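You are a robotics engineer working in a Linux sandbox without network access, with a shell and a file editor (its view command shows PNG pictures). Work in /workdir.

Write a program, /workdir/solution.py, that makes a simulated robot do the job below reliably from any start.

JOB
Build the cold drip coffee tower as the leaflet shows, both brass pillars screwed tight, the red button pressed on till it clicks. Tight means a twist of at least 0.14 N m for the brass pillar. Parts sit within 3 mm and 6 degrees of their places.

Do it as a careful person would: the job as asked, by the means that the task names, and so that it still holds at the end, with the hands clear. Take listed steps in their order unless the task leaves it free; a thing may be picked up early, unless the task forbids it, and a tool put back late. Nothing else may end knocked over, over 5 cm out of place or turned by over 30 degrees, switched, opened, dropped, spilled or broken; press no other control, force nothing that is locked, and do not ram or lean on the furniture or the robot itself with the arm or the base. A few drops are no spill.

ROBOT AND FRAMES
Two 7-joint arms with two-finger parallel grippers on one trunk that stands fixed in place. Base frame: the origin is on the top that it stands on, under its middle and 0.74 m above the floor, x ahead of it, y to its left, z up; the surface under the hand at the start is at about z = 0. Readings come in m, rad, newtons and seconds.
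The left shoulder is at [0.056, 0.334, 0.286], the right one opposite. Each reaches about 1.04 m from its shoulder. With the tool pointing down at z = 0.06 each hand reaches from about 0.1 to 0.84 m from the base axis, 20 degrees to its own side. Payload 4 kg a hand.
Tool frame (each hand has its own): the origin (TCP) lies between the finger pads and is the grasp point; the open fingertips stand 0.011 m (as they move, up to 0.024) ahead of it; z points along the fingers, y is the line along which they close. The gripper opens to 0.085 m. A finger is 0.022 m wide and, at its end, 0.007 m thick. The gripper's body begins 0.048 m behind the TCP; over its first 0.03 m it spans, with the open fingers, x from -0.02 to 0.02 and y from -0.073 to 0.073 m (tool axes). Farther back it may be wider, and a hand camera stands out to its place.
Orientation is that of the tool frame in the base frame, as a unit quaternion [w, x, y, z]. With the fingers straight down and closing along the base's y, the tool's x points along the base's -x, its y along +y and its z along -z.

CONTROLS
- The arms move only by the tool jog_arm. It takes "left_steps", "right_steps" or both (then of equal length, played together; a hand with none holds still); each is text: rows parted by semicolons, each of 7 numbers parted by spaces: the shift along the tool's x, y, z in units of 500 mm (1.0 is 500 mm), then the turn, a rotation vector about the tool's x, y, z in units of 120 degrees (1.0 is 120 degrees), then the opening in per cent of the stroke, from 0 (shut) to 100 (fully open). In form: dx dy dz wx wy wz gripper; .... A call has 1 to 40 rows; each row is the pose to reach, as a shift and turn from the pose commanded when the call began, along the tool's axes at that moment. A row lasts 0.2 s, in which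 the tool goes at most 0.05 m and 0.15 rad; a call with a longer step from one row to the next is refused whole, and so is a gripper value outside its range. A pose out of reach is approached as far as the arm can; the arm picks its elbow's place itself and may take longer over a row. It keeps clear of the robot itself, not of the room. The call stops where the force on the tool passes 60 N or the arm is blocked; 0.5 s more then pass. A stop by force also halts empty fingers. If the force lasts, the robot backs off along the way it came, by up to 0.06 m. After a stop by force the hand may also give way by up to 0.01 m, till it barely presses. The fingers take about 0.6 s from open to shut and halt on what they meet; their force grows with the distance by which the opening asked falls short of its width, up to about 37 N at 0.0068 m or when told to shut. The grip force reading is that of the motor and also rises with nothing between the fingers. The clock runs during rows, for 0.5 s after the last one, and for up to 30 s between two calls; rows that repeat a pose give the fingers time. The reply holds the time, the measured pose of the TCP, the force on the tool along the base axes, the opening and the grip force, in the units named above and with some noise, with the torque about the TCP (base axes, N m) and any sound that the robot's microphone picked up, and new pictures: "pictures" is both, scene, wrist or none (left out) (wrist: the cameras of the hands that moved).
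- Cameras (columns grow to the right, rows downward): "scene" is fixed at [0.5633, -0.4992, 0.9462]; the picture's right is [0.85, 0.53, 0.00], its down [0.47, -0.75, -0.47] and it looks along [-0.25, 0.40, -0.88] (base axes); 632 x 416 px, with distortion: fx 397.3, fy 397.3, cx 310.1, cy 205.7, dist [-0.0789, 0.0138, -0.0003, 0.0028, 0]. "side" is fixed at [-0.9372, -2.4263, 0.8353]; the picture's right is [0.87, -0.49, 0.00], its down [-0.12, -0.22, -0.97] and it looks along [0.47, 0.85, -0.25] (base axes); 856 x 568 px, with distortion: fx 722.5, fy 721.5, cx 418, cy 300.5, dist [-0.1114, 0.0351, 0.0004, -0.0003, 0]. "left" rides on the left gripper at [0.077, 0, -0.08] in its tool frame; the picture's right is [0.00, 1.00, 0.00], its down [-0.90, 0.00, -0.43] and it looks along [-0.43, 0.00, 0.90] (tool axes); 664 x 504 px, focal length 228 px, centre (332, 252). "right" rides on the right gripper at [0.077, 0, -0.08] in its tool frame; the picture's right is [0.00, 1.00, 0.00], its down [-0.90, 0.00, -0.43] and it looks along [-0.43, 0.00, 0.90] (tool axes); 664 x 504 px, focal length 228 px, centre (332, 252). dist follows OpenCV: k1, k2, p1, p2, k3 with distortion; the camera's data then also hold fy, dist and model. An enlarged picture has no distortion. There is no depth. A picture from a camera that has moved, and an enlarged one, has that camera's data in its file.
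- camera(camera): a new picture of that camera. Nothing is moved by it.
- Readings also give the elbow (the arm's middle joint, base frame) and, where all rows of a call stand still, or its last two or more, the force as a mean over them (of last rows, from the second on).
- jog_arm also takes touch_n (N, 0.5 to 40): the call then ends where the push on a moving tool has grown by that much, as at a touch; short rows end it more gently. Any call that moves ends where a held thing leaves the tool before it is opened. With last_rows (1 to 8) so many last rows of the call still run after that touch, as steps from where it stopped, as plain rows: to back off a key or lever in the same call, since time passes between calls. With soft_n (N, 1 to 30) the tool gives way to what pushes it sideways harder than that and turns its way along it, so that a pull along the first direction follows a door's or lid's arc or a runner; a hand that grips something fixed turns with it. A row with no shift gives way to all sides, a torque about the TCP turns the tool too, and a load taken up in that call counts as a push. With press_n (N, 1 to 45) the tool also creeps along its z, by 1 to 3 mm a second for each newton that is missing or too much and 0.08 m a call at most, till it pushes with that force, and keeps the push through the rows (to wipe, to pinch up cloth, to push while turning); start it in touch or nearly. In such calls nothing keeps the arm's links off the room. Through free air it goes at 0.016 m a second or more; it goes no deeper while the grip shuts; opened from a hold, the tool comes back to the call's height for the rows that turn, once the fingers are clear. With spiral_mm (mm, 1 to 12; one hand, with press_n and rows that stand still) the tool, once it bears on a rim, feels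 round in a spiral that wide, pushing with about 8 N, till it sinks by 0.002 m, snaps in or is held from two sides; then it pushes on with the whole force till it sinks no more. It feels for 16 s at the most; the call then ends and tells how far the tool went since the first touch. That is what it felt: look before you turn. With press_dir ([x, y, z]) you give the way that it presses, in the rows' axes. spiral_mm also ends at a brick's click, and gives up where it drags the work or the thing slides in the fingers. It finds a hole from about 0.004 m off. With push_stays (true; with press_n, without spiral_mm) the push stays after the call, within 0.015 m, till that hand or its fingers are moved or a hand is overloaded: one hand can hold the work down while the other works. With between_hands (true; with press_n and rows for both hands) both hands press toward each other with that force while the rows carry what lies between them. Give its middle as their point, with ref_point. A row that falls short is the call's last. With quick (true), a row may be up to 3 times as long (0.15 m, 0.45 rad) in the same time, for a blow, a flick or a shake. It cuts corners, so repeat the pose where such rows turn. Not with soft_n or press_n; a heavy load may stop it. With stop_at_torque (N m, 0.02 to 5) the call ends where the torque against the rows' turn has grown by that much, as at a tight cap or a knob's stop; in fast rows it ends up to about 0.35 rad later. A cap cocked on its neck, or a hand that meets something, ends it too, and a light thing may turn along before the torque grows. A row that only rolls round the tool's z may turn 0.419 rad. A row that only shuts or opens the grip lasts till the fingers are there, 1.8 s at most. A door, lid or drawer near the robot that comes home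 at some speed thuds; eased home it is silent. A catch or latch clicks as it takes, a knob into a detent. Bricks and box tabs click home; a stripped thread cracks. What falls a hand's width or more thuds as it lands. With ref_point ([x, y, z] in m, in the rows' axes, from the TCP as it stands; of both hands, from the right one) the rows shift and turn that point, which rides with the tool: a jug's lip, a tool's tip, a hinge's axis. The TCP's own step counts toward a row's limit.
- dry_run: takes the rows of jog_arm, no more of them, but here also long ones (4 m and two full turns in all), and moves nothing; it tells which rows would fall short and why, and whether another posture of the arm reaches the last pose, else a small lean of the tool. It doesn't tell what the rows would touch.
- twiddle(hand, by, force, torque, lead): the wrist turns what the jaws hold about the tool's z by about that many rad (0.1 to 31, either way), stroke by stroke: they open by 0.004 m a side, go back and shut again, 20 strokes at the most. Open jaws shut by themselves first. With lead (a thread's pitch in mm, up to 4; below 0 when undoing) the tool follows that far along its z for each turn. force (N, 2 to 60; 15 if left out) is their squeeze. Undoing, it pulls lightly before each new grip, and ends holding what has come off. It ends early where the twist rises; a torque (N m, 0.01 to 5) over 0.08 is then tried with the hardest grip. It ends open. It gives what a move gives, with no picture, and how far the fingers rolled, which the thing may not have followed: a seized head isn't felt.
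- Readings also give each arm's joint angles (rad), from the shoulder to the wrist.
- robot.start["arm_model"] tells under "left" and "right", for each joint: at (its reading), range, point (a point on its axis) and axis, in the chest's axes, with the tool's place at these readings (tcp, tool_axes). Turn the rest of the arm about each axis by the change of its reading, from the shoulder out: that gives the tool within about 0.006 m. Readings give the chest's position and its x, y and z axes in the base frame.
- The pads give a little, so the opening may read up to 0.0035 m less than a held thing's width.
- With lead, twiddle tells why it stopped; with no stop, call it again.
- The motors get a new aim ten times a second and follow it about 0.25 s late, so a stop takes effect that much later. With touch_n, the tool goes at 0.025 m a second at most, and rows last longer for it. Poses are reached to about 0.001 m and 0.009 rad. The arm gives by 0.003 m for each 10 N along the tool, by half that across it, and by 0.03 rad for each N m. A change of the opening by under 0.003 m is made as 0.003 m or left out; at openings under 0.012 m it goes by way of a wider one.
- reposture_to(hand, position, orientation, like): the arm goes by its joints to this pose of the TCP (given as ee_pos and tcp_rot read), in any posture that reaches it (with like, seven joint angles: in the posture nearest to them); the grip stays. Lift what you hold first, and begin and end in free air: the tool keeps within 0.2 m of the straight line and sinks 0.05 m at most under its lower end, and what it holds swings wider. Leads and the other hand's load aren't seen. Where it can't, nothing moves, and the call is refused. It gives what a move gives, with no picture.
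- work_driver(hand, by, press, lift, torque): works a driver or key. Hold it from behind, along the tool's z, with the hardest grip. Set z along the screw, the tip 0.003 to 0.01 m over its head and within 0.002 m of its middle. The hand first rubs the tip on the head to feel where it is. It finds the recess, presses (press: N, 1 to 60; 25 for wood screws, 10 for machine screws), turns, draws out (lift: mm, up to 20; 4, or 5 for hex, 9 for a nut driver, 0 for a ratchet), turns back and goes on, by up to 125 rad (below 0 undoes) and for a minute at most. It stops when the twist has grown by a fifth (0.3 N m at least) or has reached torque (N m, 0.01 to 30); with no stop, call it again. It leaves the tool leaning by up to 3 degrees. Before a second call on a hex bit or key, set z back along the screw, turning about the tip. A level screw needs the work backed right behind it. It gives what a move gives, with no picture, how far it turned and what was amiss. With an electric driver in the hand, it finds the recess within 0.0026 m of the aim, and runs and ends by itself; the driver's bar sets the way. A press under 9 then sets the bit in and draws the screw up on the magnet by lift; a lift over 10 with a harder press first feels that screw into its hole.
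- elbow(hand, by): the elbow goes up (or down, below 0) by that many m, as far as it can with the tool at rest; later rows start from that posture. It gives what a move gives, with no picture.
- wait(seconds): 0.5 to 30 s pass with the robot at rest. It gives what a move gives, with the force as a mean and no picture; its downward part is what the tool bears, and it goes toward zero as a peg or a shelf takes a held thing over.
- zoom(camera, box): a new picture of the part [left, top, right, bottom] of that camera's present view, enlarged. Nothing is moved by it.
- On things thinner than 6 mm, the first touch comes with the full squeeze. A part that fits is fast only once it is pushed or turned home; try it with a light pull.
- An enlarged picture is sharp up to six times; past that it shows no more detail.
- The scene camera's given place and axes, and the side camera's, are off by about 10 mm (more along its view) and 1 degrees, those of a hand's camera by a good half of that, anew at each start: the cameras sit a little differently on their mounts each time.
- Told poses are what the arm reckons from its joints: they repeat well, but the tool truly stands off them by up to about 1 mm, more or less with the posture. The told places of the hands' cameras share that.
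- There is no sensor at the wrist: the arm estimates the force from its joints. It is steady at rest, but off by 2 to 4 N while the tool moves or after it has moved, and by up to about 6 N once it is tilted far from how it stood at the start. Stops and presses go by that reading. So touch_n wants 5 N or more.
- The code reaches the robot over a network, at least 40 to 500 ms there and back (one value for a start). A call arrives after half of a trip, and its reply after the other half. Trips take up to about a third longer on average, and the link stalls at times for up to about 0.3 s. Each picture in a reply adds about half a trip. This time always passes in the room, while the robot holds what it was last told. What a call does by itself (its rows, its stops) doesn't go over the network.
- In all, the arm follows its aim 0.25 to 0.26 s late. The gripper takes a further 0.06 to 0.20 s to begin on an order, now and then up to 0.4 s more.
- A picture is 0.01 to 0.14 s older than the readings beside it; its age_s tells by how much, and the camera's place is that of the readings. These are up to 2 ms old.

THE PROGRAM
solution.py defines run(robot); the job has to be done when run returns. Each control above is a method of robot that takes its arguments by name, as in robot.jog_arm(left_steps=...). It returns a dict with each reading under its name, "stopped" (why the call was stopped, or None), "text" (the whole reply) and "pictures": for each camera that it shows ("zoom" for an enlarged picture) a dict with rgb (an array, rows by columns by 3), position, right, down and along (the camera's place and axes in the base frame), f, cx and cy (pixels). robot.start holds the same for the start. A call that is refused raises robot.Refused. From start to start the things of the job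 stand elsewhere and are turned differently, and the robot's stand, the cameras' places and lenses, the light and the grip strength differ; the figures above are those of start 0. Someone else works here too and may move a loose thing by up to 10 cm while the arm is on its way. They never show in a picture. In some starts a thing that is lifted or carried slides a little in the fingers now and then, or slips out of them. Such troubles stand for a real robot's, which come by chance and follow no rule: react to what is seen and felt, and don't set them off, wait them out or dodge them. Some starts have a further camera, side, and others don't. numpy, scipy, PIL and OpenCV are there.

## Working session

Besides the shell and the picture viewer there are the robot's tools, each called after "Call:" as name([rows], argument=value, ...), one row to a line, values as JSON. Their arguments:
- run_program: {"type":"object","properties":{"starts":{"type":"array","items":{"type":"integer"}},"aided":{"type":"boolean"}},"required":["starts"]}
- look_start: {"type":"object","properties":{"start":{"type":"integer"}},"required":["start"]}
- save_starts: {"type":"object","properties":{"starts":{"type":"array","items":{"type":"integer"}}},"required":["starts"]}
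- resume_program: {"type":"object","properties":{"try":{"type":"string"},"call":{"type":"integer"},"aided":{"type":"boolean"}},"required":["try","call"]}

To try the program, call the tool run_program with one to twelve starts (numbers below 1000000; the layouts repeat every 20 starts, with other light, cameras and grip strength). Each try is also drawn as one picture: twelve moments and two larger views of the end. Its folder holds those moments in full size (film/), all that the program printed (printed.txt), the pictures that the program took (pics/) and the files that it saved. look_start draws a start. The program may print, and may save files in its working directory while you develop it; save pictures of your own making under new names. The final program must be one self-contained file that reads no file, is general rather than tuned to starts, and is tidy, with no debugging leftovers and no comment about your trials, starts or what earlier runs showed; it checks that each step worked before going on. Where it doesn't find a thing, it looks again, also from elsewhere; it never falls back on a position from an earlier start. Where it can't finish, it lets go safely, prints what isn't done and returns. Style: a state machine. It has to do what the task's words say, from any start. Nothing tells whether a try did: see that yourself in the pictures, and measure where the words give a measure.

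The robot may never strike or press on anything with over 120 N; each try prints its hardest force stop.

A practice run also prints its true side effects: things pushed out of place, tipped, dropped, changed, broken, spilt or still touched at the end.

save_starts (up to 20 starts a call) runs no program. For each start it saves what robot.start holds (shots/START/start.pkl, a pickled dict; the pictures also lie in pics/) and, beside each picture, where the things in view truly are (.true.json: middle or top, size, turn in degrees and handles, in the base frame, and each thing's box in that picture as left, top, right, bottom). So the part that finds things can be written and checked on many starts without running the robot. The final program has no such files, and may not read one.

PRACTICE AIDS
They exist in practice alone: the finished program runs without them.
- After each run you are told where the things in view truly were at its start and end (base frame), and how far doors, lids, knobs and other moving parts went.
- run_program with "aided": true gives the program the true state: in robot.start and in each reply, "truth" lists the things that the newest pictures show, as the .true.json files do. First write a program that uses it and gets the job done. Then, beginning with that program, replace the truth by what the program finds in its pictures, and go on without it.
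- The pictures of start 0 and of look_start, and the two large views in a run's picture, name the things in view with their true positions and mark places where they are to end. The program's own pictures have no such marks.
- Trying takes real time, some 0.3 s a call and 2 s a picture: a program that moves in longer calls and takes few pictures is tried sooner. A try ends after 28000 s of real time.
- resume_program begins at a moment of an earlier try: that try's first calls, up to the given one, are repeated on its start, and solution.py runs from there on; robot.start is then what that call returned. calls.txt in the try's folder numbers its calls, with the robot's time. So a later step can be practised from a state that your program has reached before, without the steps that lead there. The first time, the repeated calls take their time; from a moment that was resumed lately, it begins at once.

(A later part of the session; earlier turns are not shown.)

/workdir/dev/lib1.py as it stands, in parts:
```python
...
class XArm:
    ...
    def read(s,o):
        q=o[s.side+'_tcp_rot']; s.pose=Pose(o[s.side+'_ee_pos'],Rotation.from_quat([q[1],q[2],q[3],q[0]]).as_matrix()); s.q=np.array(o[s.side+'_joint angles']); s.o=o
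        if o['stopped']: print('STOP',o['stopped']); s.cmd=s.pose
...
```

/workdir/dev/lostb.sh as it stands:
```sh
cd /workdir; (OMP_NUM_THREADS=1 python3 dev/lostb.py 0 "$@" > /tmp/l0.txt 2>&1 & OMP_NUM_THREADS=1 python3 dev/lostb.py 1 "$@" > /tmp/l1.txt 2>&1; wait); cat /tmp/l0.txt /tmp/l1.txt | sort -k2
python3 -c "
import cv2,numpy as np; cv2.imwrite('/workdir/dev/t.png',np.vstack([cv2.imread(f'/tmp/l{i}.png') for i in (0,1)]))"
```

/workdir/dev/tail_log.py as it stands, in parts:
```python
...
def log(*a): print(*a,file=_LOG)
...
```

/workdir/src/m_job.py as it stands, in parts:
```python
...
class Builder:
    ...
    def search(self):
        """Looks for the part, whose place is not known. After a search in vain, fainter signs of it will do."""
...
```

Call:
run_program(starts=[121,122,123,124,125,126,127,128,129,130], aided=true)

```text
start 121: the program ran to its end; ended at 1310 s after 655 calls; force stops 0; side effects: none; picture: runs/031_start121/film.png
truly, at the start (base frame, m): drip tower base middle [0.234, 0.001, 0.061], turned -59.0 degrees; cork coaster middle [0.185, 0.171, 0.021], turned -93.0 degrees; glass carafe middle [0.366, -0.406, 0.036], turned 98.0 degrees; carafe collar middle [0.359, -0.161, 0.015], turned 116.0 degrees; walnut deck middle [0.259, 0.328, 0.02], turned -93.0 degrees; walnut deck middle [0.349, 0.323, 0.02], turned -93.0 degrees; pillar finial middle [0.296, 0.214, 0.019], turned -124.0 degrees; pillar finial middle [0.347, -0.064, 0.011], turned -91.0 degrees; amber coffee chamber middle [0.023, -0.111, 0.026], turned -158.0 degrees; stem filter middle [0.284, -0.24, 0.03], turned 29.0 degrees; drip spreader middle [0.456, -0.286, 0.007], turned 88.0 degrees; drip valve seat middle [0.348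, -0.319, 0.028], turned -159.0 degrees; valve rod middle [0.315, -0.387, 0.05], turned -90.0 degrees; blue water tank middle [0.093, -0.428, 0.023], turned 117.0 degrees; tank lid middle [0.157, -0.331, 0.016], turned 65.0 degrees; brass pillar middle [0.347, 0.202, 0.051], turned -93.0 degrees
truly, at the end (base frame, m): drip tower base middle [0.234, 0.002, 0.061], turned -59.0 degrees; cork coaster middle [0.235, 0.002, 0.022], turned -111.0 degrees; glass carafe middle [0.235, 0.002, 0.052], turned 155.0 degrees; carafe collar middle [0.235, 0.002, 0.081], turned 146.0 degrees; walnut deck middle [0.235, 0.001, 0.104], turned -59.0 degrees; walnut deck middle [0.234, 0.001, 0.178], turned 121.0 degrees; pillar finial middle [0.205, 0.051, 0.193], turned -161.0 degrees; pillar finial middle [0.264, -0.049, 0.193], turned -94.0 degrees; amber coffee chamber middle [0.234, 0.002, 0.12], turned -138.0 degrees; stem filter middle [0.324, -0.267, 0.02], turned 69.0 degrees; drip spreader middle [0.234, 0.002, 0.147], turned 128.0 degrees; drip valve seat middle [0.234, 0.001, 0.18], turned -104.0 degrees; valve rod middle [0.234, 0.001, 0.214], turned -20.0 degrees; blue water tank middle [0.234, 0.001, 0.209], turned 119.0 degrees; tank lid middle [0.234, 0.001, 0.236], turned 169.0 degrees; brass pillar middle [0.205, 0.051, 0.151], turned -135.0 degrees
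carafe, carry: the carafe slipped out of the fingers
collar, carry: the collar slipped out of the fingers
chamber, carry: the chamber slipped out of the fingers
filter, carry: the filter slipped out of the fingers
filter, approach: neither hand can get at it
filter, approach: neither hand can get at it
filter, approach: neither hand can get at it
filter, approach: neither hand can get at it
seat, carry: the seat slipped out of the fingers
tank, carry: the tank slipped out of the fingers
lid, carry: the lid slipped out of the fingers
button, carry: the button slipped out of the fingers
The tower is built.

start 122: the program ran to its end; ended at 1790 s after 716 calls; force stops 0; side effects: none; picture: runs/031_start122/film.png
truly, at the start (base frame, m): drip tower base middle [0.189, 0.051, 0.061], turned 2.0 degrees; cork coaster middle [0.181, 0.209, 0.021], turned -89.0 degrees; glass carafe middle [0.083, -0.099, 0.028], turned -94.0 degrees; carafe collar middle [0.513, -0.304, 0.007], turned -132.0 degrees; walnut deck middle [0.242, 0.37, 0.02], turned -89.0 degrees; walnut deck middle [0.332, 0.373, 0.02], turned -89.0 degrees; pillar finial middle [0.265, 0.251, 0.019], turned -89.0 degrees; pillar finial middle [0.182, 0.384, 0.019], turned 156.0 degrees; amber coffee chamber middle [0.346, -0.012, 0.026], turned 117.0 degrees; stem filter middle [0.295, -0.187, 0.03], turned -90.0 degrees; drip spreader middle [0.363, -0.162, 0.015], turned 104.0 degrees; drip valve seat middle [0.259, -0.279, 0.028], turned 144.0 degrees; valve rod middle [0.315, -0.337, 0.05], turned -90.0 degrees; blue water tank middle [0.119, -0.22, 0.023], turned -158.0 degrees; tank lid middle [0.375, -0.381, 0.015], turned 101.0 degrees; brass pillar middle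 [0.34, 0.253, 0.051], turned -89.0 degrees
truly, at the end (base frame, m): drip tower base middle [0.189, 0.05, 0.061], turned 1.0 degrees; cork coaster middle [0.188, 0.05, 0.022], turned -111.0 degrees; glass carafe middle [0.189, 0.049, 0.052], turned 71.0 degrees; carafe collar middle [0.189, 0.048, 0.081], turned -67.0 degrees; walnut deck middle [0.189, 0.051, 0.104], turned -179.0 degrees; walnut deck middle [0.189, 0.05, 0.178], turned -179.0 degrees; pillar finial middle [0.131, 0.049, 0.193], turned 161.0 degrees; pillar finial middle [0.247, 0.052, 0.193], turned 46.0 degrees; amber coffee chamber middle [0.189, 0.05, 0.12], turned 121.0 degrees; stem filter middle [0.232, -0.25, 0.02], turned 5.0 degrees; drip spreader middle [0.188, 0.05, 0.147], turned 159.0 degrees; drip valve seat middle [0.188, 0.05, 0.18], turned -52.0 degrees; valve rod middle [0.316, -0.337, 0.05], turned -86.0 degrees; blue water tank middle [0.12, -0.221, 0.023], turned -158.0 degrees; tank lid middle [0.375, -0.381, 0.015], turned 101.0 degrees; brass pillar middle [0.247, 0.052, 0.151], turned -95.0 degrees
carafe, carry: the carafe slipped out of the fingers
first pillar, carry: the pillar slipped out of the fingers
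chamber, carry: the chamber slipped out of the fingers
filter, carry: the filter slipped out of the fingers
filter, pick: the fingers closed to 0 mm, not on it
filter, set_down: the filter slipped out of the fingers
filter, approach: neither hand can get at it
filter, approach: neither hand can get at it
filter, approach: neither hand can get at it
rod, carry: the rod slipped out of the fingers
rod, approach: neither hand can get at it
rod, approach: neither hand can get at it
rod, approach: neither hand can get at it
rod, set_down: the rod slipped out of the fingers
tank, carry: the tank slipped out of the fingers
tank, recover: the left arm stopped: it fell short
tank, recover: the left arm stopped: it fell short
tank, recover: the left arm stopped: it fell short
tank, recover: the left arm stopped: it fell short
tank, recover: the left arm stopped: it fell short
tank, recover: the left arm stopped: it fell short
tank, recover: the left arm stopped: it fell short
tank, recover: the left arm stopped: it fell short
tank, recover: the left arm stopped: it fell short
tank, recover: the left arm stopped: it fell short
tank, recover: the left arm stopped: it fell short
tank, recover: the left arm stopped: it fell short
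tank, recover: the left arm stopped: it fell short
tank, recover: the left arm stopped: it fell short
tank, recover: the left arm stopped: it fell short
The tower is built.
start, finish: the left arm stopped: it fell short

start 123: the program ran to its end; ended at 1763 s after 714 calls; force stops 0; side effects: none; picture: runs/031_start123/film.png
truly, at the start (base frame, m): drip tower base middle [0.29, 0.065, 0.061], turned -31.0 degrees; cork coaster middle [0.31, 0.21, 0.021], turned -90.0 degrees; glass carafe middle [0.258, -0.245, 0.034], turned 170.0 degrees; carafe collar middle [0.399, -0.098, 0.015], turned 39.0 degrees; walnut deck middle [0.375, 0.37, 0.02], turned -90.0 degrees; walnut deck middle [0.465, 0.37, 0.02], turned -90.0 degrees; pillar finial middle [0.395, 0.25, 0.019], turned -90.0 degrees; pillar finial middle [0.123, 0.171, 0.011], turned -97.0 degrees; amber coffee chamber middle [0.479, -0.308, 0.034], turned -156.0 degrees; stem filter middle [0.395, -0.187, 0.03], turned -90.0 degrees; drip spreader middle [0.458, 0.106, 0.007], turned 88.0 degrees; drip valve seat middle [0.216, -0.079, 0.02], turned 119.0 degrees; valve rod middle [0.415, -0.337, 0.05], turned -90.0 degrees; blue water tank middle [0.305, -0.37, 0.029], turned 114.0 degrees; tank lid middle [0.586, -0.225, 0.01], turned 59.0 degrees; brass pillar middle [0.47, 0.25, 0.051], turned -90.0 degrees
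truly, at the end (base frame, m): drip tower base middle [0.29, 0.066, 0.061], turned -32.0 degrees; cork coaster middle [0.29, 0.066, 0.023], turned -121.0 degrees; glass carafe middle [0.421, -0.294, 0.036], turned -44.0 degrees; carafe collar middle [0.398, -0.096, 0.015], turned 37.0 degrees; walnut deck middle [0.29, 0.066, 0.104], turned -32.0 degrees; walnut deck middle [0.29, 0.065, 0.178], turned 148.0 degrees; pillar finial middle [0.339, 0.035, 0.193], turned -100.0 degrees; pillar finial middle [0.241, 0.097, 0.193], turned -137.0 degrees; amber coffee chamber middle [0.291, 0.067, 0.12], turned -107.0 degrees; stem filter middle [0.291, 0.067, 0.12], turned -112.0 degrees; drip spreader middle [0.291, 0.067, 0.147], turned 67.0 degrees; drip valve seat middle [0.289, 0.065, 0.18], turned 120.0 degrees; valve rod middle [0.289, 0.065, 0.214], turned -30.0 degrees; blue water tank middle [0.29, 0.065, 0.209], turned 152.0 degrees; tank lid middle [0.289, 0.065, 0.236], turned 139.0 degrees; brass pillar middle [0.241, 0.096, 0.151], turned -134.0 degrees
carafe, carry: the carafe slipped out of the fingers
carafe, search: it is nowhere to be seen
carafe, search: it is nowhere to be seen
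carafe, locate: it is no longer where it was
carafe, locate: it is no longer where it was
carafe, search: it is nowhere to be seen
filter, carry: the filter slipped out of the fingers
tank, carry: the tank slipped out of the fingers
lid, carry: the lid slipped out of the fingers
button, carry: the button slipped out of the fingers
The tower is built.

start 124: the program ran to its end; ended at 1939 s after 728 calls; force stops 0; side effects: none; picture: runs/031_start124/film.png
truly, at the start (base frame, m): drip tower base middle [0.208, 0.102, 0.061], turned 20.0 degrees; cork coaster middle [0.21, 0.26, 0.021], turned -90.0 degrees; glass carafe middle [0.132, -0.015, 0.028], turned 172.0 degrees; carafe collar middle [0.338, -0.024, 0.015], turned -28.0 degrees; walnut deck middle [0.275, 0.42, 0.02], turned -90.0 degrees; walnut deck middle [0.365, 0.42, 0.02], turned -90.0 degrees; pillar finial middle [0.295, 0.3, 0.019], turned -90.0 degrees; pillar finial middle [0.442, 0.435, 0.011], turned 69.0 degrees; amber coffee chamber middle [0.216, -0.407, 0.026], turned -122.0 degrees; stem filter middle [0.27, -0.193, 0.03], turned 107.0 degrees; drip spreader middle [0.553, -0.266, 0.007], turned 168.0 degrees; drip valve seat middle [0.359, -0.222, 0.028], turned -46.0 degrees; valve rod middle [0.315, -0.287, 0.05], turned -90.0 degrees; blue water tank middle [0.2, -0.14, 0.031], turned 162.0 degrees; tank lid middle [0.354, 0.161, 0.01], turned -164.0 degrees; brass pillar middle [0.37, 0.3, 0.051], turned -90.0 degrees
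truly, at the end (base frame, m): drip tower base middle [0.208, 0.102, 0.061], turned 20.0 degrees; cork coaster middle [0.209, 0.102, 0.022], turned -110.0 degrees; glass carafe middle [0.209, 0.102, 0.052], turned -166.0 degrees; carafe collar middle [0.209, 0.102, 0.081], turned -8.0 degrees; walnut deck middle [0.209, 0.102, 0.104], turned -160.0 degrees; walnut deck middle [0.208, 0.102, 0.178], turned -160.0 degrees; pillar finial middle [0.153, 0.082, 0.193], turned -150.0 degrees; pillar finial middle [0.263, 0.122, 0.193], turned 8.0 degrees; amber coffee chamber middle [0.209, 0.101, 0.12], turned 99.0 degrees; stem filter middle [0.209, 0.102, 0.12], turned 172.0 degrees; drip spreader middle [0.209, 0.102, 0.147], turned -121.0 degrees; drip valve seat middle [0.208, 0.101, 0.18], turned 15.0 degrees; valve rod middle [0.208, 0.102, 0.214], turned -17.0 degrees; blue water tank middle [0.209, 0.101, 0.209], turned -170.0 degrees; tank lid middle [0.126, 0.23, 0.01], turned 36.0 degrees; brass pillar middle [0.263, 0.122, 0.151], turned -105.0 degrees
carafe, carry: the carafe slipped out of the fingers
filter, carry: the filter slipped out of the fingers
rod, carry: the rod slipped out of the fingers
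tank, carry: the tank slipped out of the fingers
lid, carry: the lid slipped out of the fingers
lid, pick: the fingers met something on their way
lid, pick: the fingers met something on their way
lid, pick: the fingers met something on their way
lid, pick: the fingers met something on their way
lid, pick: the fingers met something on their way
lid, pick: the fingers met something on their way
lid, pick: the fingers met something on their way
lid, pick: the fingers met something on their way
lid, locate: it is no longer where it was
lid, pick: the fingers met something on their way
lid, pick: the fingers met something on their way
lid, pick: the fingers met something on their way
lid, pick: the fingers met something on their way
The tower is built.

start 125: the program ran to its end; ended at 1983 s after 859 calls; force stops 0; side effects: none; picture: runs/031_start125/film.png
truly, at the start (base frame, m): drip tower base middle [0.29, 0.088, 0.061], turned -15.0 degrees; cork coaster middle [0.31, 0.21, 0.021], turned -90.0 degrees; glass carafe middle [0.272, -0.056, 0.033], turned 63.0 degrees; carafe collar middle [0.356, -0.02, 0.007], turned -60.0 degrees; walnut deck middle [0.375, 0.37, 0.02], turned -90.0 degrees; walnut deck middle [0.465, 0.37, 0.02], turned -90.0 degrees; pillar finial middle [0.4, 0.26, 0.019], turned 5.0 degrees; pillar finial middle [0.486, 0.104, 0.011], turned -58.0 degrees; amber coffee chamber middle [0.245, -0.405, 0.026], turned -89.0 degrees; stem filter middle [0.404, -0.231, 0.03], turned 85.0 degrees; drip spreader middle [0.479, -0.347, 0.015], turned -104.0 degrees; drip valve seat middle [0.195, -0.156, 0.02], turned 115.0 degrees; valve rod middle [0.415, -0.337, 0.05], turned -90.0 degrees; blue water tank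 middle [0.342, -0.313, 0.031], turned -113.0 degrees; tank lid middle [0.454, -0.006, 0.01], turned -129.0 degrees; brass pillar middle [0.47, 0.25, 0.051], turned -90.0 degrees
truly, at the end (base frame, m): drip tower base middle [0.29, 0.088, 0.061], turned -15.0 degrees; cork coaster middle [0.29, 0.088, 0.022], turned -100.0 degrees; glass carafe middle [0.29, 0.089, 0.052], turned 61.0 degrees; carafe collar middle [0.291, 0.088, 0.081], turned -51.0 degrees; walnut deck middle [0.291, 0.087, 0.104], turned 165.0 degrees; walnut deck middle [0.29, 0.088, 0.178], turned 165.0 degrees; pillar finial middle [0.234, 0.103, 0.193], turned -34.0 degrees; pillar finial middle [0.346, 0.073, 0.193], turned -68.0 degrees; amber coffee chamber middle [0.29, 0.087, 0.12], turned -179.0 degrees; stem filter middle [0.291, 0.088, 0.12], turned 108.0 degrees; drip spreader middle [0.29, 0.087, 0.147], turned -73.0 degrees; drip valve seat middle [0.29, 0.089, 0.18], turned 134.0 degrees; valve rod middle [0.29, 0.088, 0.214], turned -17.0 degrees; blue water tank middle [0.289, 0.089, 0.209], turned -53.0 degrees; tank lid middle [0.289, 0.089, 0.236], turned -133.0 degrees; brass pillar middle [0.234, 0.103, 0.151], turned -128.0 degrees
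carafe, carry: the carafe slipped out of the fingers
second pillar, carry: the pillar slipped out of the fingers
second pillar, verify: it isn't firmly in its place yet
chamber, carry: the chamber slipped out of the fingers
chamber, pick: the fingers closed to 51 mm, not on it
chamber, pick: the fingers closed to 50 mm, not on it
chamber, pick: it doesn't show from just before the fingers
chamber, pick: the fingers closed to 51 mm, not on it
chamber, pick: the fingers closed to 50 mm, not on it
chamber, pick: the fingers closed to 51 mm, not on it
chamber, pick: the fingers closed to 51 mm, not on it
filter, carry: the filter slipped out of the fingers
spreader, carry: the spreader slipped out of the fingers
lid, carry: the lid slipped out of the fingers
button, carry: the button slipped out of the fingers
The tower is built.

start 126: the program ran to its end; ended at 1847 s after 819 calls; force stops 0; side effects: none; picture: runs/031_start126/film.png
truly, at the start (base frame, m): drip tower base middle [0.282, 0.109, 0.061], turned -24.0 degrees; cork coaster middle [0.26, 0.26, 0.021], turned -90.0 degrees; glass carafe middle [0.109, 0.205, 0.028], turned 137.0 degrees; carafe collar middle [0.243, -0.122, 0.015], turned -106.0 degrees; walnut deck middle [0.325, 0.42, 0.02], turned -90.0 degrees; walnut deck middle [0.415, 0.42, 0.02], turned -90.0 degrees; pillar finial middle [0.343, 0.319, 0.019], turned 12.0 degrees; pillar finial middle [0.269, 0.354, 0.019], turned 179.0 degrees; amber coffee chamber middle [0.276, -0.252, 0.034], turned 79.0 degrees; stem filter middle [0.325, -0.169, 0.03], turned 75.0 degrees; drip spreader middle [0.553, -0.19, 0.007], turned 42.0 degrees; drip valve seat middle [0.082, -0.138, 0.02], turned -43.0 degrees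; valve rod middle [0.365, -0.287, 0.05], turned -90.0 degrees; blue water tank middle [0.291, -0.368, 0.023], turned -92.0 degrees; tank lid middle [0.452, -0.313, 0.015], turned 129.0 degrees; brass pillar middle [0.42, 0.3, 0.051], turned -90.0 degrees
truly, at the end (base frame, m): drip tower base middle [0.283, 0.11, 0.061], turned -24.0 degrees; cork coaster middle [0.283, 0.111, 0.023], turned -89.0 degrees; glass carafe middle [-0.062, 0.057, 0.028], turned 143.0 degrees; carafe collar middle [0.243, -0.122, 0.015], turned -107.0 degrees; walnut deck middle [0.282, 0.11, 0.104], turned -24.0 degrees; walnut deck middle [0.284, 0.11, 0.178], turned 156.0 degrees; pillar finial middle [0.336, 0.087, 0.193], turned -14.0 degrees; pillar finial middle [0.23, 0.134, 0.193], turned 79.0 degrees; amber coffee chamber middle [0.283, 0.11, 0.12], turned 109.0 degrees; stem filter middle [0.283, 0.11, 0.12], turned 118.0 degrees; drip spreader middle [0.283, 0.11, 0.147], turned 103.0 degrees; drip valve seat middle [0.284, 0.109, 0.18], turned 16.0 degrees; valve rod middle [0.284, 0.109, 0.214], turned 102.0 degrees; blue water tank middle [0.285, 0.109, 0.209], turned -6.0 degrees; tank lid middle [0.285, 0.109, 0.236], turned -171.0 degrees; brass pillar middle [0.23, 0.134, 0.151], turned -155.0 degrees
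carafe, carry: the carafe slipped out of the fingers
carafe, search: it is nowhere to be seen
carafe, search: it is nowhere to be seen
carafe, locate: it is no longer where it was
carafe, search: it is nowhere to be seen
carafe, search: it is nowhere to be seen
first pillar, carry: the pillar slipped out of the fingers
first pillar, verify: it isn't firmly in its place yet
first pillar, verify: it isn't firmly in its place yet
first finial, pick: it doesn't show from just before the fingers
seat, carry: the seat slipped out of the fingers
rod, carry: the rod slipped out of the fingers
rod, insert: the rod slipped out of the fingers
tank, carry: the tank slipped out of the fingers
button, carry: the button slipped out of the fingers
The tower is built.

start 127: the program ran to its end; ended at 1482 s after 730 calls; force stops 0; side effects: none; picture: runs/031_start127/film.png
truly, at the start (base frame, m): drip tower base middle [0.317, 0.058, 0.061], turned -96.0 degrees; cork coaster middle [0.288, 0.213, 0.021], turned -92.0 degrees; glass carafe middle [0.395, -0.082, 0.036], turned -166.0 degrees; carafe collar middle [0.47, -0.32, 0.015], turned -14.0 degrees; walnut deck middle [0.36, 0.371, 0.02], turned -92.0 degrees; walnut deck middle [0.449, 0.367, 0.02], turned -92.0 degrees; pillar finial middle [0.375, 0.25, 0.019], turned -92.0 degrees; pillar finial middle [0.234, 0.016, 0.011], turned -157.0 degrees; amber coffee chamber middle [0.455, -0.243, 0.034], turned -13.0 degrees; stem filter middle [0.378, -0.23, 0.03], turned -151.0 degrees; drip spreader middle [0.472, -0.11, 0.015], turned -90.0 degrees; drip valve seat middle [0.581, -0.29, 0.02], turned -27.0 degrees; valve rod middle [0.415, -0.337, 0.05], turned -90.0 degrees; blue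 water tank middle [0.194, -0.246, 0.023], turned 173.0 degrees; tank lid middle [0.395, -0.47, 0.01], turned 89.0 degrees; brass pillar middle [0.45, 0.247, 0.051], turned -92.0 degrees
truly, at the end (base frame, m): drip tower base middle [0.323, 0.054, 0.061], turned -90.0 degrees; cork coaster middle [0.324, 0.054, 0.022], turned -97.0 degrees; glass carafe middle [0.323, 0.054, 0.052], turned -101.0 degrees; carafe collar middle [0.323, 0.054, 0.081], turned 61.0 degrees; walnut deck middle [0.322, 0.054, 0.104], turned 90.0 degrees; walnut deck middle [0.324, 0.055, 0.189], turned -89.0 degrees; pillar finial middle [0.324, 0.113, 0.197], turned -111.0 degrees; pillar finial middle [0.331, 0.002, 0.212], turned -81.0 degrees; amber coffee chamber middle [0.322, 0.053, 0.12], turned -92.0 degrees; stem filter middle [0.321, 0.053, 0.12], turned -180.0 degrees; drip spreader middle [0.321, 0.052, 0.147], turned -69.0 degrees; drip valve seat middle [0.326, 0.056, 0.19], turned -100.0 degrees; valve rod middle [0.332, 0.063, 0.223], turned -129.0 degrees; blue water tank middle [0.34, -0.179, 0.031], turned 28.0 degrees; tank lid middle [0.395, -0.47, 0.01], turned 89.0 degrees; brass pillar middle [0.323, 0.112, 0.151], turned -121.0 degrees
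chamber, carry: the chamber slipped out of the fingers
filter, carry: the filter slipped out of the fingers
spreader, carry: the spreader slipped out of the fingers
tank, carry: the tank slipped out of the fingers
tank, set_down: the hand finds no way to put it down
tank, insert: the left arm stopped: stopped in row 2 (left hand): the force on the tool changed by as much as was asked; the commanded pose now lies on the row's line, as far along as the tool got
tank, insert: the right arm stopped: stopped in row 2 (right hand): the force on the tool changed by as much as was asked; the commanded pose now lies on the row's line, as far along as the tool got
tank, insert: the right arm stopped: stopped in row 4 (right hand): the force on the tool changed by as much as was asked; the commanded pose now lies on the row's line, as far along as the tool got
tank, insert: the right arm stopped: stopped in row 2 (right hand): the force on the tool changed by as much as was asked; the commanded pose now lies on the row's line, as far along as the tool got
tank, insert: the right arm stopped: stopped in row 2 (right hand): the force on the tool changed by as much as was asked; the commanded pose now lies on the row's line, as far along as the tool got
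tank, insert: the right arm stopped: stopped in row 4 (right hand): the force on the tool changed by as much as was asked; the commanded pose now lies on the row's line, as far along as the tool got
tank, insert: the right arm stopped: stopped in row 2 (right hand): the force on the tool changed by as much as was asked; the commanded pose now lies on the row's line, as far along as the tool got
tank, insert: the right arm stopped: stopped in row 2 (right hand): the force on the tool changed by as much as was asked; the commanded pose now lies on the row's line, as far along as the tool got
tank, insert: the right arm stopped: stopped in row 2 (right hand): the force on the tool changed by as much as was asked; the commanded pose now lies on the row's line, as far along as the tool got
The tower is built.

start 128: the program ran to its end; ended at 1658 s after 588 calls; force stops 0; side effects: none; picture: runs/031_start128/film.png
truly, at the start (base frame, m): drip tower base middle [0.238, 0.03, 0.061], turned 4.0 degrees; cork coaster middle [0.26, 0.21, 0.021], turned -90.0 degrees; glass carafe middle [0.38, -0.025, 0.028], turned 114.0 degrees; carafe collar middle [0.235, -0.101, 0.015], turned 175.0 degrees; walnut deck middle [0.325, 0.37, 0.02], turned -90.0 degrees; walnut deck middle [0.415, 0.37, 0.02], turned -90.0 degrees; pillar finial middle [0.37, 0.265, 0.019], turned -70.0 degrees; pillar finial middle [0.542, 0.388, 0.011], turned -110.0 degrees; amber coffee chamber middle [0.271, -0.435, 0.026], turned 72.0 degrees; stem filter middle [0.345, -0.187, 0.03], turned -90.0 degrees; drip spreader middle [0.275, -0.193, 0.015], turned -112.0 degrees; drip valve seat middle [0.173, -0.269, 0.02], turned -173.0 degrees; valve rod middle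 [0.365, -0.337, 0.05], turned -90.0 degrees; blue water tank middle [0.097, -0.062, 0.023], turned 27.0 degrees; tank lid middle [0.542, -0.324, 0.01], turned 145.0 degrees; brass pillar middle [0.42, 0.25, 0.051], turned -90.0 degrees
truly, at the end (base frame, m): drip tower base middle [0.238, 0.03, 0.061], turned 3.0 degrees; cork coaster middle [0.238, 0.031, 0.022], turned -90.0 degrees; glass carafe middle [0.237, 0.031, 0.052], turned 108.0 degrees; carafe collar middle [0.238, 0.031, 0.081], turned -163.0 degrees; walnut deck middle [0.238, 0.031, 0.104], turned -177.0 degrees; walnut deck middle [0.237, 0.03, 0.178], turned -177.0 degrees; pillar finial middle [0.18, 0.027, 0.193], turned -101.0 degrees; pillar finial middle [0.296, 0.034, 0.193], turned -160.0 degrees; amber coffee chamber middle [0.238, 0.03, 0.12], turned -158.0 degrees; stem filter middle [0.238, 0.031, 0.12], turned -47.0 degrees; drip spreader middle [0.238, 0.03, 0.147], turned -62.0 degrees; drip valve seat middle [0.237, 0.03, 0.18], turned -113.0 degrees; valve rod middle [0.177, -0.05, 0.003], turned -94.0 degrees; blue water tank middle [0.237, 0.03, 0.209], turned 26.0 degrees; tank lid middle [0.542, -0.324, 0.01], turned 145.0 degrees; brass pillar middle [0.296, 0.033, 0.151], turned -122.0 degrees
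first pillar, carry: the pillar slipped out of the fingers
chamber, pick: it doesn't show from just before the fingers
filter, carry: the filter slipped out of the fingers
rod, carry: the rod slipped out of the fingers
rod, pick: the fingers closed to 0 mm, not on it
rod, pick: the fingers closed to 0 mm, not on it
rod, approach: neither hand can get at it
rod, approach: neither hand can get at it
rod, approach: neither hand can get at it
tank, carry: the tank slipped out of the fingers
The tower is built.

start 129: the program ran to its end; ended at 1287 s after 686 calls; force stops 0; side effects: none; picture: runs/031_start129/film.png
truly, at the start (base frame, m): drip tower base middle [0.324, 0.043, 0.061], turned -6.0 degrees; cork coaster middle [0.294, 0.223, 0.021], turned -92.0 degrees; glass carafe middle [0.377, -0.079, 0.036], turned -9.0 degrees; carafe collar middle [0.457, 0.129, 0.007], turned 72.0 degrees; walnut deck middle [0.363, 0.381, 0.02], turned -92.0 degrees; walnut deck middle [0.453, 0.378, 0.02], turned -92.0 degrees; pillar finial middle [0.409, 0.264, 0.019], turned -20.0 degrees; pillar finial middle [0.261, -0.04, 0.011], turned 58.0 degrees; amber coffee chamber middle [0.31, -0.195, 0.034], turned -90.0 degrees; stem filter middle [0.395, -0.187, 0.03], turned -90.0 degrees; drip spreader middle [0.301, -0.119, 0.015], turned -178.0 degrees; drip valve seat middle [0.109, -0.111, 0.02], turned 77.0 degrees; valve rod middle [0.415, -0.337, 0.05], turned -90.0 degrees; blue water tank middle [0.465, -0.427, 0.023], turned 115.0 degrees; tank lid middle [0.506, -0.311, 0.017], turned 56.0 degrees; brass pillar middle [0.455, 0.258, 0.051], turned -92.0 degrees
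truly, at the end (base frame, m): drip tower base middle [0.324, 0.044, 0.061], turned -6.0 degrees; cork coaster middle [0.324, 0.043, 0.022], turned -92.0 degrees; glass carafe middle [0.325, 0.042, 0.052], turned -47.0 degrees; carafe collar middle [0.324, 0.042, 0.081], turned 52.0 degrees; walnut deck middle [0.324, 0.043, 0.104], turned 174.0 degrees; walnut deck middle [0.324, 0.043, 0.178], turned 174.0 degrees; pillar finial middle [0.266, 0.05, 0.193], turned -60.0 degrees; pillar finial middle [0.382, 0.037, 0.193], turned 77.0 degrees; amber coffee chamber middle [0.324, 0.044, 0.12], turned -48.0 degrees; stem filter middle [0.324, 0.044, 0.12], turned -52.0 degrees; drip spreader middle [0.325, 0.044, 0.147], turned -158.0 degrees; drip valve seat middle [0.325, 0.044, 0.18], turned 57.0 degrees; valve rod middle [0.325, 0.044, 0.214], turned -29.0 degrees; blue water tank middle [0.325, 0.045, 0.209], turned -177.0 degrees; tank lid middle [0.325, 0.045, 0.236], turned 143.0 degrees; brass pillar middle [0.266, 0.05, 0.151], turned -132.0 degrees
carafe, carry: the carafe slipped out of the fingers
chamber, carry: the chamber slipped out of the fingers
filter, carry: the filter slipped out of the fingers
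tank, carry: the tank slipped out of the fingers
lid, carry: the lid slipped out of the fingers
lid, pick: the fingers met something on their way
lid, locate: it is no longer where it was
button, carry: the button slipped out of the fingers
The tower is built.

start 130: the program ran to its end; ended at 1699 s after 667 calls; force stops 0; side effects: none; picture: runs/031_start130/film.png
truly, at the start (base frame, m): drip tower base middle [0.234, 0.025, 0.061], turned 155.0 degrees; cork coaster middle [0.248, 0.172, 0.021], turned -83.0 degrees; glass carafe middle [0.072, -0.106, 0.028], turned -36.0 degrees; carafe collar middle [0.403, -0.308, 0.015], turned 133.0 degrees; walnut deck middle [0.292, 0.339, 0.02], turned -83.0 degrees; walnut deck middle [0.381, 0.35, 0.02], turned -83.0 degrees; pillar finial middle [0.289, 0.24, 0.019], turned -83.0 degrees; pillar finial middle [0.378, 0.08, 0.011], turned -108.0 degrees; amber coffee chamber middle [0.384, -0.09, 0.026], turned -19.0 degrees; stem filter middle [0.345, -0.237, 0.03], turned -90.0 degrees; drip spreader middle [0.422, -0.503, 0.007], turned 126.0 degrees; drip valve seat middle [0.297, -0.328, 0.028], turned 123.0 degrees; valve rod middle [0.365, -0.387, 0.05], turned -90.0 degrees; blue water tank middle [0.283, -0.48, 0.023], turned -99.0 degrees; tank lid middle [0.224, -0.11, 0.015], turned 157.0 degrees; brass pillar middle [0.401, 0.232, 0.051], turned -83.0 degrees
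truly, at the end (base frame, m): drip tower base middle [0.234, 0.025, 0.061], turned 155.0 degrees; cork coaster middle [0.234, 0.025, 0.022], turned -93.0 degrees; glass carafe middle [0.235, 0.024, 0.052], turned 3.0 degrees; carafe collar middle [0.236, 0.024, 0.081], turned -118.0 degrees; walnut deck middle [0.235, 0.024, 0.104], turned 155.0 degrees; walnut deck middle [0.234, 0.025, 0.178], turned 155.0 degrees; pillar finial middle [0.181, 0.049, 0.193], turned -104.0 degrees; pillar finial middle [0.287, 0.001, 0.193], turned -98.0 degrees; amber coffee chamber middle [0.235, 0.024, 0.12], turned -29.0 degrees; stem filter middle [0.235, 0.024, 0.12], turned -98.0 degrees; drip spreader middle [0.235, 0.024, 0.147], turned -146.0 degrees; drip valve seat middle [0.235, 0.025, 0.18], turned 164.0 degrees; valve rod middle [0.235, 0.025, 0.214], turned -11.0 degrees; blue water tank middle [0.235, 0.025, 0.209], turned 16.0 degrees; tank lid middle [0.27, -0.082, 0.01], turned 100.0 degrees; brass pillar middle [0.181, 0.049, 0.151], turned -135.0 degrees
lower deck, carry: the deck slipped out of the fingers
first pillar, carry: the pillar slipped out of the fingers
filter, carry: the filter slipped out of the fingers
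filter, pick: it doesn't show from just before the fingers
lid, carry: the lid slipped out of the fingers
lid, pick: the fingers met something on their way
lid, pick: the fingers met something on their way
lid, pick: the fingers met something on their way
lid, pick: the fingers met something on their way
lid, pick: the fingers met something on their way
lid, pick: the fingers met something on their way
lid, pick: the fingers met something on their way
lid, pick: the fingers met something on their way
lid, pick: the fingers met something on their way
lid, pick: the fingers met something on their way
lid, pick: the fingers met something on their way
The tower is built.
```

```bash
cd /workdir; for s in 121 122 123 124 125 126 127 128 129 130; do echo "== $s"; python3 - $s <<'E'
import re,sys
L=open(f'/workdir/runs/031_start{sys.argv[1]}/log.txt').read()
for m in re.finditer(r'DROP (.*?) #(\d+)(.*?)(OUTCOME.*?\n|\Z)',L,re.S):
    t=re.findall(r'TRUTH (.*)',m[3]); print('  ',m[1],m[2],t[0][:60] if t else '',m[3].count('set_down '),'sd',m[3].count('!!'),'!!',m[4].strip()[8:70])
E
done
```

```text
== 121
   carafe 72 [((313, -271, 36), 0, 135.0)] 0 sd 1 !! carafe ok
   collar 118 [((357, -162, 15), 0, 116.0)] 0 sd 1 !! collar ok
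   chamber 252 [((-45, -174, 26), 0, -138.0)] 0 sd 1 !! chamber ok
   filter 302 [((324, -267, 20), 106, 69.0)] 0 sd 5 !! filter FAILED [((324, -267, 20), 106, 69.0)]
   seat 435 [((362, -317, 26), 36, -146.0)] 0 sd 1 !! seat ok
   tank 523 [((338, -350, 31), 0, 49.0)] 0 sd 1 !! tank ok
   lid 567 [((276, -211, 18), 0, 143.0)] 0 sd 1 !! lid ok
   button 616  0 sd 1 !! 
== 122
   carafe 77 [((102, -21, 36), 29, -142.0)] 1 sd 1 !! carafe ok
   first pillar 210  0 sd 1 !! first pillar ok
   chamber 287 [((319, -1, 26), 0, 113.0)] 0 sd 1 !! chamber ok
   filter 334 [((313, -164, 20), 106, -120.0)] 3 sd 6 !! filter FAILED [((232, -250, 20), 106, 5.0)]
   rod 584 [((316, -337, 50), 0, -86.0)] 1 sd 5 !! rod FAILED [((316, -337, 50), 0, -86.0)]
   tank 683  0 sd 16 !! tank FAILED [((119, -220, 64), 0, -158.0)]
== 123
   carafe 72 [((405, -300, 40), 73, -57.0)] 0 sd 6 !! carafe FAILED [((405, -300, 40), 73, -57.0)]
   filter 379 [((394, -186, 30), 0, -91.0)] 0 sd 1 !! filter ok
   tank 583 [((252, -7, 23), 0, -158.0)] 0 sd 1 !! tank ok
   lid 630 [((469, -328, 18), 0, 69.0)] 0 sd 1 !! lid ok
   button 678  0 sd 1 !! 
== 124
   carafe 70 [((131, -16, 28), 0, 174.0)] 0 sd 1 !! carafe ok
   filter 255 [((271, -192, 30), 0, 110.0)] 0 sd 1 !! filter ok
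   rod 430 [((284, -167, 11), 90, -167.0)] 0 sd 1 !! rod ok
   tank 482 [((270, 35, 29), 90, -174.0)] 2 sd 1 !! tank ok
   lid 574 [((240, 200, 10), 180, 138.0)] 0 sd 14 !! lid FAILED [((126, 230, 10), 180, 33.0)]
== 125
   carafe 69 [((272, -9, 28), 90, 0.0)] 1 sd 1 !! carafe ok
   second pillar 214 [((411, 245, 17), 90, -73.0)] 0 sd 2 !! second pillar ok
   chamber 306 [((236, -196, 26), 180, -144.0)] 2 sd 8 !! chamber ok
   filter 524 [((404, -230, 30), 0, 91.0)] 0 sd 1 !! filter ok
   spreader 568 [((406, -223, 15), 0, -94.0)] 0 sd 1 !! spreader ok
   lid 775 [((453, -6, 10), 0, -123.0)] 0 sd 1 !! lid ok
   button 823  0 sd 1 !! 
== 126
   carafe 71 [((-62, 57, 28), 0, 143.0)] 0 sd 6 !! carafe FAILED [((-62, 57, 28), 0, 143.0)]
   first pillar 264  0 sd 3 !! first pillar ok
   seat 583 [((105, -133, 18), 36, -42.0)] 0 sd 1 !! seat ok
   rod 634 [((265, -10, 9), 99, 48.0)] 1 sd 2 !! rod ok
   tank 708 [((291, -367, 23), 0, -87.0)] 0 sd 1 !! tank ok
   button 782  0 sd 1 !! 
== 127
   chamber 204 [((456, -188, 33), 98, -3.0)] 1 sd 1 !! chamber ok
   filter 273 [((379, -170, 30), 0, -108.0)] 0 sd 1 !! filter ok
   spreader 320 [((472, -112, 15), 0, -95.0)] 0 sd 1 !! spreader ok
   tank 516 [((264, -29, 34), 32, -133.0)] 5 sd 11 !! tank FAILED [((325, 55, 294), 2, -142.0)]
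== 128
   first pillar 154  0 sd 1 !! first pillar ok
   filter 302 [((347, -188, 30), 0, -94.0)] 0 sd 1 !! filter ok
   rod 488 [((176, -63, 3), 90, -95.0)] 0 sd 6 !! rod FAILED [((177, -50, 3), 90, -94.0)]
   tank 553 [((92, -69, 23), 0, 26.0)] 0 sd 1 !! 
== 129
   carafe 69 [((369, -84, 36), 0, -7.0)] 0 sd 1 !! carafe ok
   chamber 229 [((310, -195, 34), 0, -88.0)] 0 sd 1 !! chamber ok
   filter 273 [((396, -187, 30), 0, -91.0)] 0 sd 1 !! filter ok
   tank 476 [((332, -57, 28), 13, 173.0)] 0 sd 1 !! tank ok
   lid 525 [((240, -204, 10), 180, -89.0)] 0 sd 3 !! lid ok
   button 651  0 sd 1 !! 
== 130
   first pillar 168  0 sd 1 !! first pillar ok
   filter 271 [((348, -237, 30), 0, -88.0)] 0 sd 2 !! filter ok
   lid 523 [((286, -82, 10), 180, 104.0)] 0 sd 12 !! lid FAILED [((271, -82, 10), 180, 100.0)]
```

```bash
cd /workdir && cat > dev/seg.py <<'E'
"""seg.py RUN FROM TO: log lines between two call numbers"""
import re,sys
n=0
for l in open(f'/workdir/runs/{sys.argv[1]}/log.txt'):
    m=re.search(r'#(\d+)',l); n=int(m[1]) if m else n
    if int(sys.argv[2])<=n<=int(sys.argv[3]): print(re.sub(r' real\d+ cpu\d+ mb\d+| tool-d\[.*?\]','',l.rstrip()).replace('  ',' ')[:190])
E
python3 dev/seg.py 031_start122 583 690
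```

```text
 load#583 rod[ 315.1 -337.8  48.2] lean[-0.1 0.1] 0.1:[0.3]
 #584 t1358.2 jog_arm {} p[ 299.5 -303.7 344.2] F[1.2, -3.7, -0.7] w12.9 g0.1 heard: thud GRIPDIP 39.0->0.1
 DROP rod #584 carry row 5 at [ 299.5 -303.7 344.2]
 !! Slip the rod slipped out of the fingers
recover rod right #584 t1358.2
search rod right #586 t1360.0
 TRUTH [((316, -337, 50), 0, -86.0)]
 fit#592 find_anew rod[ 315.6 -337.1  7.9] lean[0. 0.] d[ 0.6 0.5 -0.1] ev[0.15, 0.42]
 search rod 0.21 rod[ 319.6 -361.6  9.7] lean[55.8 12.7] [35s]
 near 0.18 rod[ 319.6 -363.1  9.4] lean[55.7 12.7]
 search rod 0.17 rod[ 218.6 -305.9  7. ] lean[17.4 54.6] [43s]
 near 0.21 rod[ 218.4 -305.8  5.5] lean[17.4 54.5]
 search rod 0.11 rod[ 174.6 -265.1  10.2] lean[51.6 24.9] [31s]
 #613 t1450.3 elbow {'hand': 'left', 'by': 0.015215177125114998} p[531.4 453.9 309.9] F[2.3, -1.5, -1.1] w85.2 g0.1
 search rod 0.39 rod[265.4 332.3 14. ] lean[-56.8  3.8] [129s]
 near 0.36 rod[264.9 332.6 14. ] lean[-56.6  3.5]
== approach rod right #620 t1485.5
 !! Trouble neither hand can get at it
recover rod right #624 t1526.0
== approach rod right #626 t1528.3
 !! Trouble neither hand can get at it
recover rod right #630 t1569.4
== approach rod right #632 t1571.6
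 !! Trouble neither hand can get at it
recover rod right #636 t1611.9
== approach rod right #638 t1614.1
 plan right yaw -3 open 12 q [ 1.09 0.91 -0.62 1.1  0.69 1.12 1.36]
locate rod right #641 t1641.3
 fit#643 refind rod[262.9 331.9 13.6] lean[-56.6  3.5] d[-2. -0.7 -0.3] ev[0.33]
 near 0.42 rod[261.9 332.6 14.9] lean[-56.6 -0.5]
 near 0.42 rod[261.9 332.6 14.9] lean[-56.6 -0.5]
pick rod right #643 t1641.3
 fit#645 measure_part rod[261.8 333.  14.9] lean[-56.6 -0.5] d[-0.1 0.5 -0. ] ev[0.42]
 #647 t1645.5 jog_arm {'touch_n': 12} p[247.4 329.8 36.4] F[1.7, -1.2, 1.5] w12.0 g0.2
 grip 6.0
carry rod right #649 t1648.0
 load#650 rod[255.3 327.8 55. ] lean[-56.6 -0.4] -0.1:[0.15]
 yaw 0 q [ 1.1  1.03 -0.58 1.11 0.74 1.  1.4 ] grip 6.0
set_down rod right #650 t1648.0
 #651 t1652.4 jog_arm {} p[359.8 140.6 217.7] F[-0.6, -1.7, -1.7] w0.0 g33.2 stopped in row 7 (right hand): the held thing left the tool; the commanded pose is now the measured one
 !! Slip the rod slipped out of the fingers
recover rod right #651 t1652.4
search rod right #653 t1654.3
 #655 t1658.2 elbow {'hand': 'right', 'by': 0.030505179450481146} p[358.8 145. 179.9] F[-0.1, -2.0, 1.0] w85.2 g0.1
 #659 t1666.3 elbow {'hand': 'right', 'by': 0.015312237949361096} p[312.8 163. 180.2] F[0.4, -1.1, -0.1] w85.2 g0.0
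 fit#661 find_anew rod[261.9 332.9 14.8] lean[-56.6 -0.5] d[ 0.1 -0.1 -0.1] ev[-0.03, -0.03]
 search rod 0.45 rod[348.7 304.4 12.1] lean[-56.9  4.8] [21s]
 near 0.36 rod[348.6 304.5 12.1] lean[-56.8  4.9]
== approach rod right #663 t1687.0
 plan left yaw -5 open 29 q [-1.93 -0.41 -1.61 2.33 -0.64 0.81 -2.3 ]
locate rod left #666 t1712.8
 fit#668 refind rod[350.6 304.9 12.4] lean[-56.8  4.9] d[2. 0.4 0.3] ev[0.27]
 near 0.57 rod[312. 307.2  1.9] lean[0. 0.]
OUTCOME rod FAILED [((316, -337, 50), 0, -86.0)]
== approach tank left #668 t1712.8
 plan left yaw 0 open 70 q [-1.54 -0.79 -2.59 1.28 -0.54 1.26 2.15]
locate tank left #673 t1744.1
 fit#675 refind tank[ 119.4 -220.4  -0. ] lean[0. 0.] d[-0.2 0.6 -0. ] ev[0.79]
 near 0.79 tank[ 119.4 -220.4  -0. ] lean[0. 0.]
 fit#675 refind tank[ 119.8 -220.4  46.1] lean[ 0. -0.] d[0.4 0. 0.1] ev[0.57]
pick tank left #675 t1744.1
 fit#677 measure_part tank[ 119.4 -220.2  0. ] lean[0. 0.] d[-0.  0.2 0. ] ev[0.78]
 #679 t1749.2 jog_arm {'touch_n': 12} p[ 119.8 -220.1  37.4] F[2.1, -0.9, 0.9] w69.6 g0.1
 grip 57.9
carry tank left #681 t1751.6
 load#682 tank[ 119.2 -220.1  41. ] lean[-0.  0.1] -0.1:[0.67] -0.8:[0.65] -4.9:[0.36] -16.4:[0.15] -25.1:[0.12]
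 #683 t1753.6 jog_arm {} p[ 120.4 -220.4 119.1] F[2.3, -2.9, 1.4] w57.9 g33.3 left hand out of reach, approached as far as the arm can: row 2 (row 2: the arm would meet the other arm; short 
 DROP tank #683 carry row 10 at [ 120.4 -220.4 119.1]
 !! Slip the tank slipped out of the fingers
recover tank left #683 t1753.6
 #685 t1755.4 jog_arm {} p[ 120.4 -220.4 119. ] F[2.2, -2.9, 1.9] w69.9 g0.1 left hand out of reach, approached as far as the arm can: row 1 (row 1: the arm would meet the other arm; short b
 !! Trouble the left arm stopped: it fell short
recover tank left #685 t1755.4
 #687 t1756.9 jog_arm {} p[ 120.4 -220.4 119. ] F[2.5, -2.8, 2.2] w69.9 g0.0 left hand out of reach, approached as far as the arm can: row 1 (row 1: the arm would meet the other arm; short b
 !! Trouble the left arm stopped: it fell short
recover tank left #687 t1756.9
 #689 t1758.5 jog_arm {} p[ 120.4 -220.4 119. ] F[2.2, -3.1, 2.0] w69.9 g0.1 left hand out of reach, approached as far as the arm can: row 1 (row 1: the arm would meet the other arm; short b
 !! Trouble the left arm stopped: it fell short
recover tank left #689 t1758.5
```

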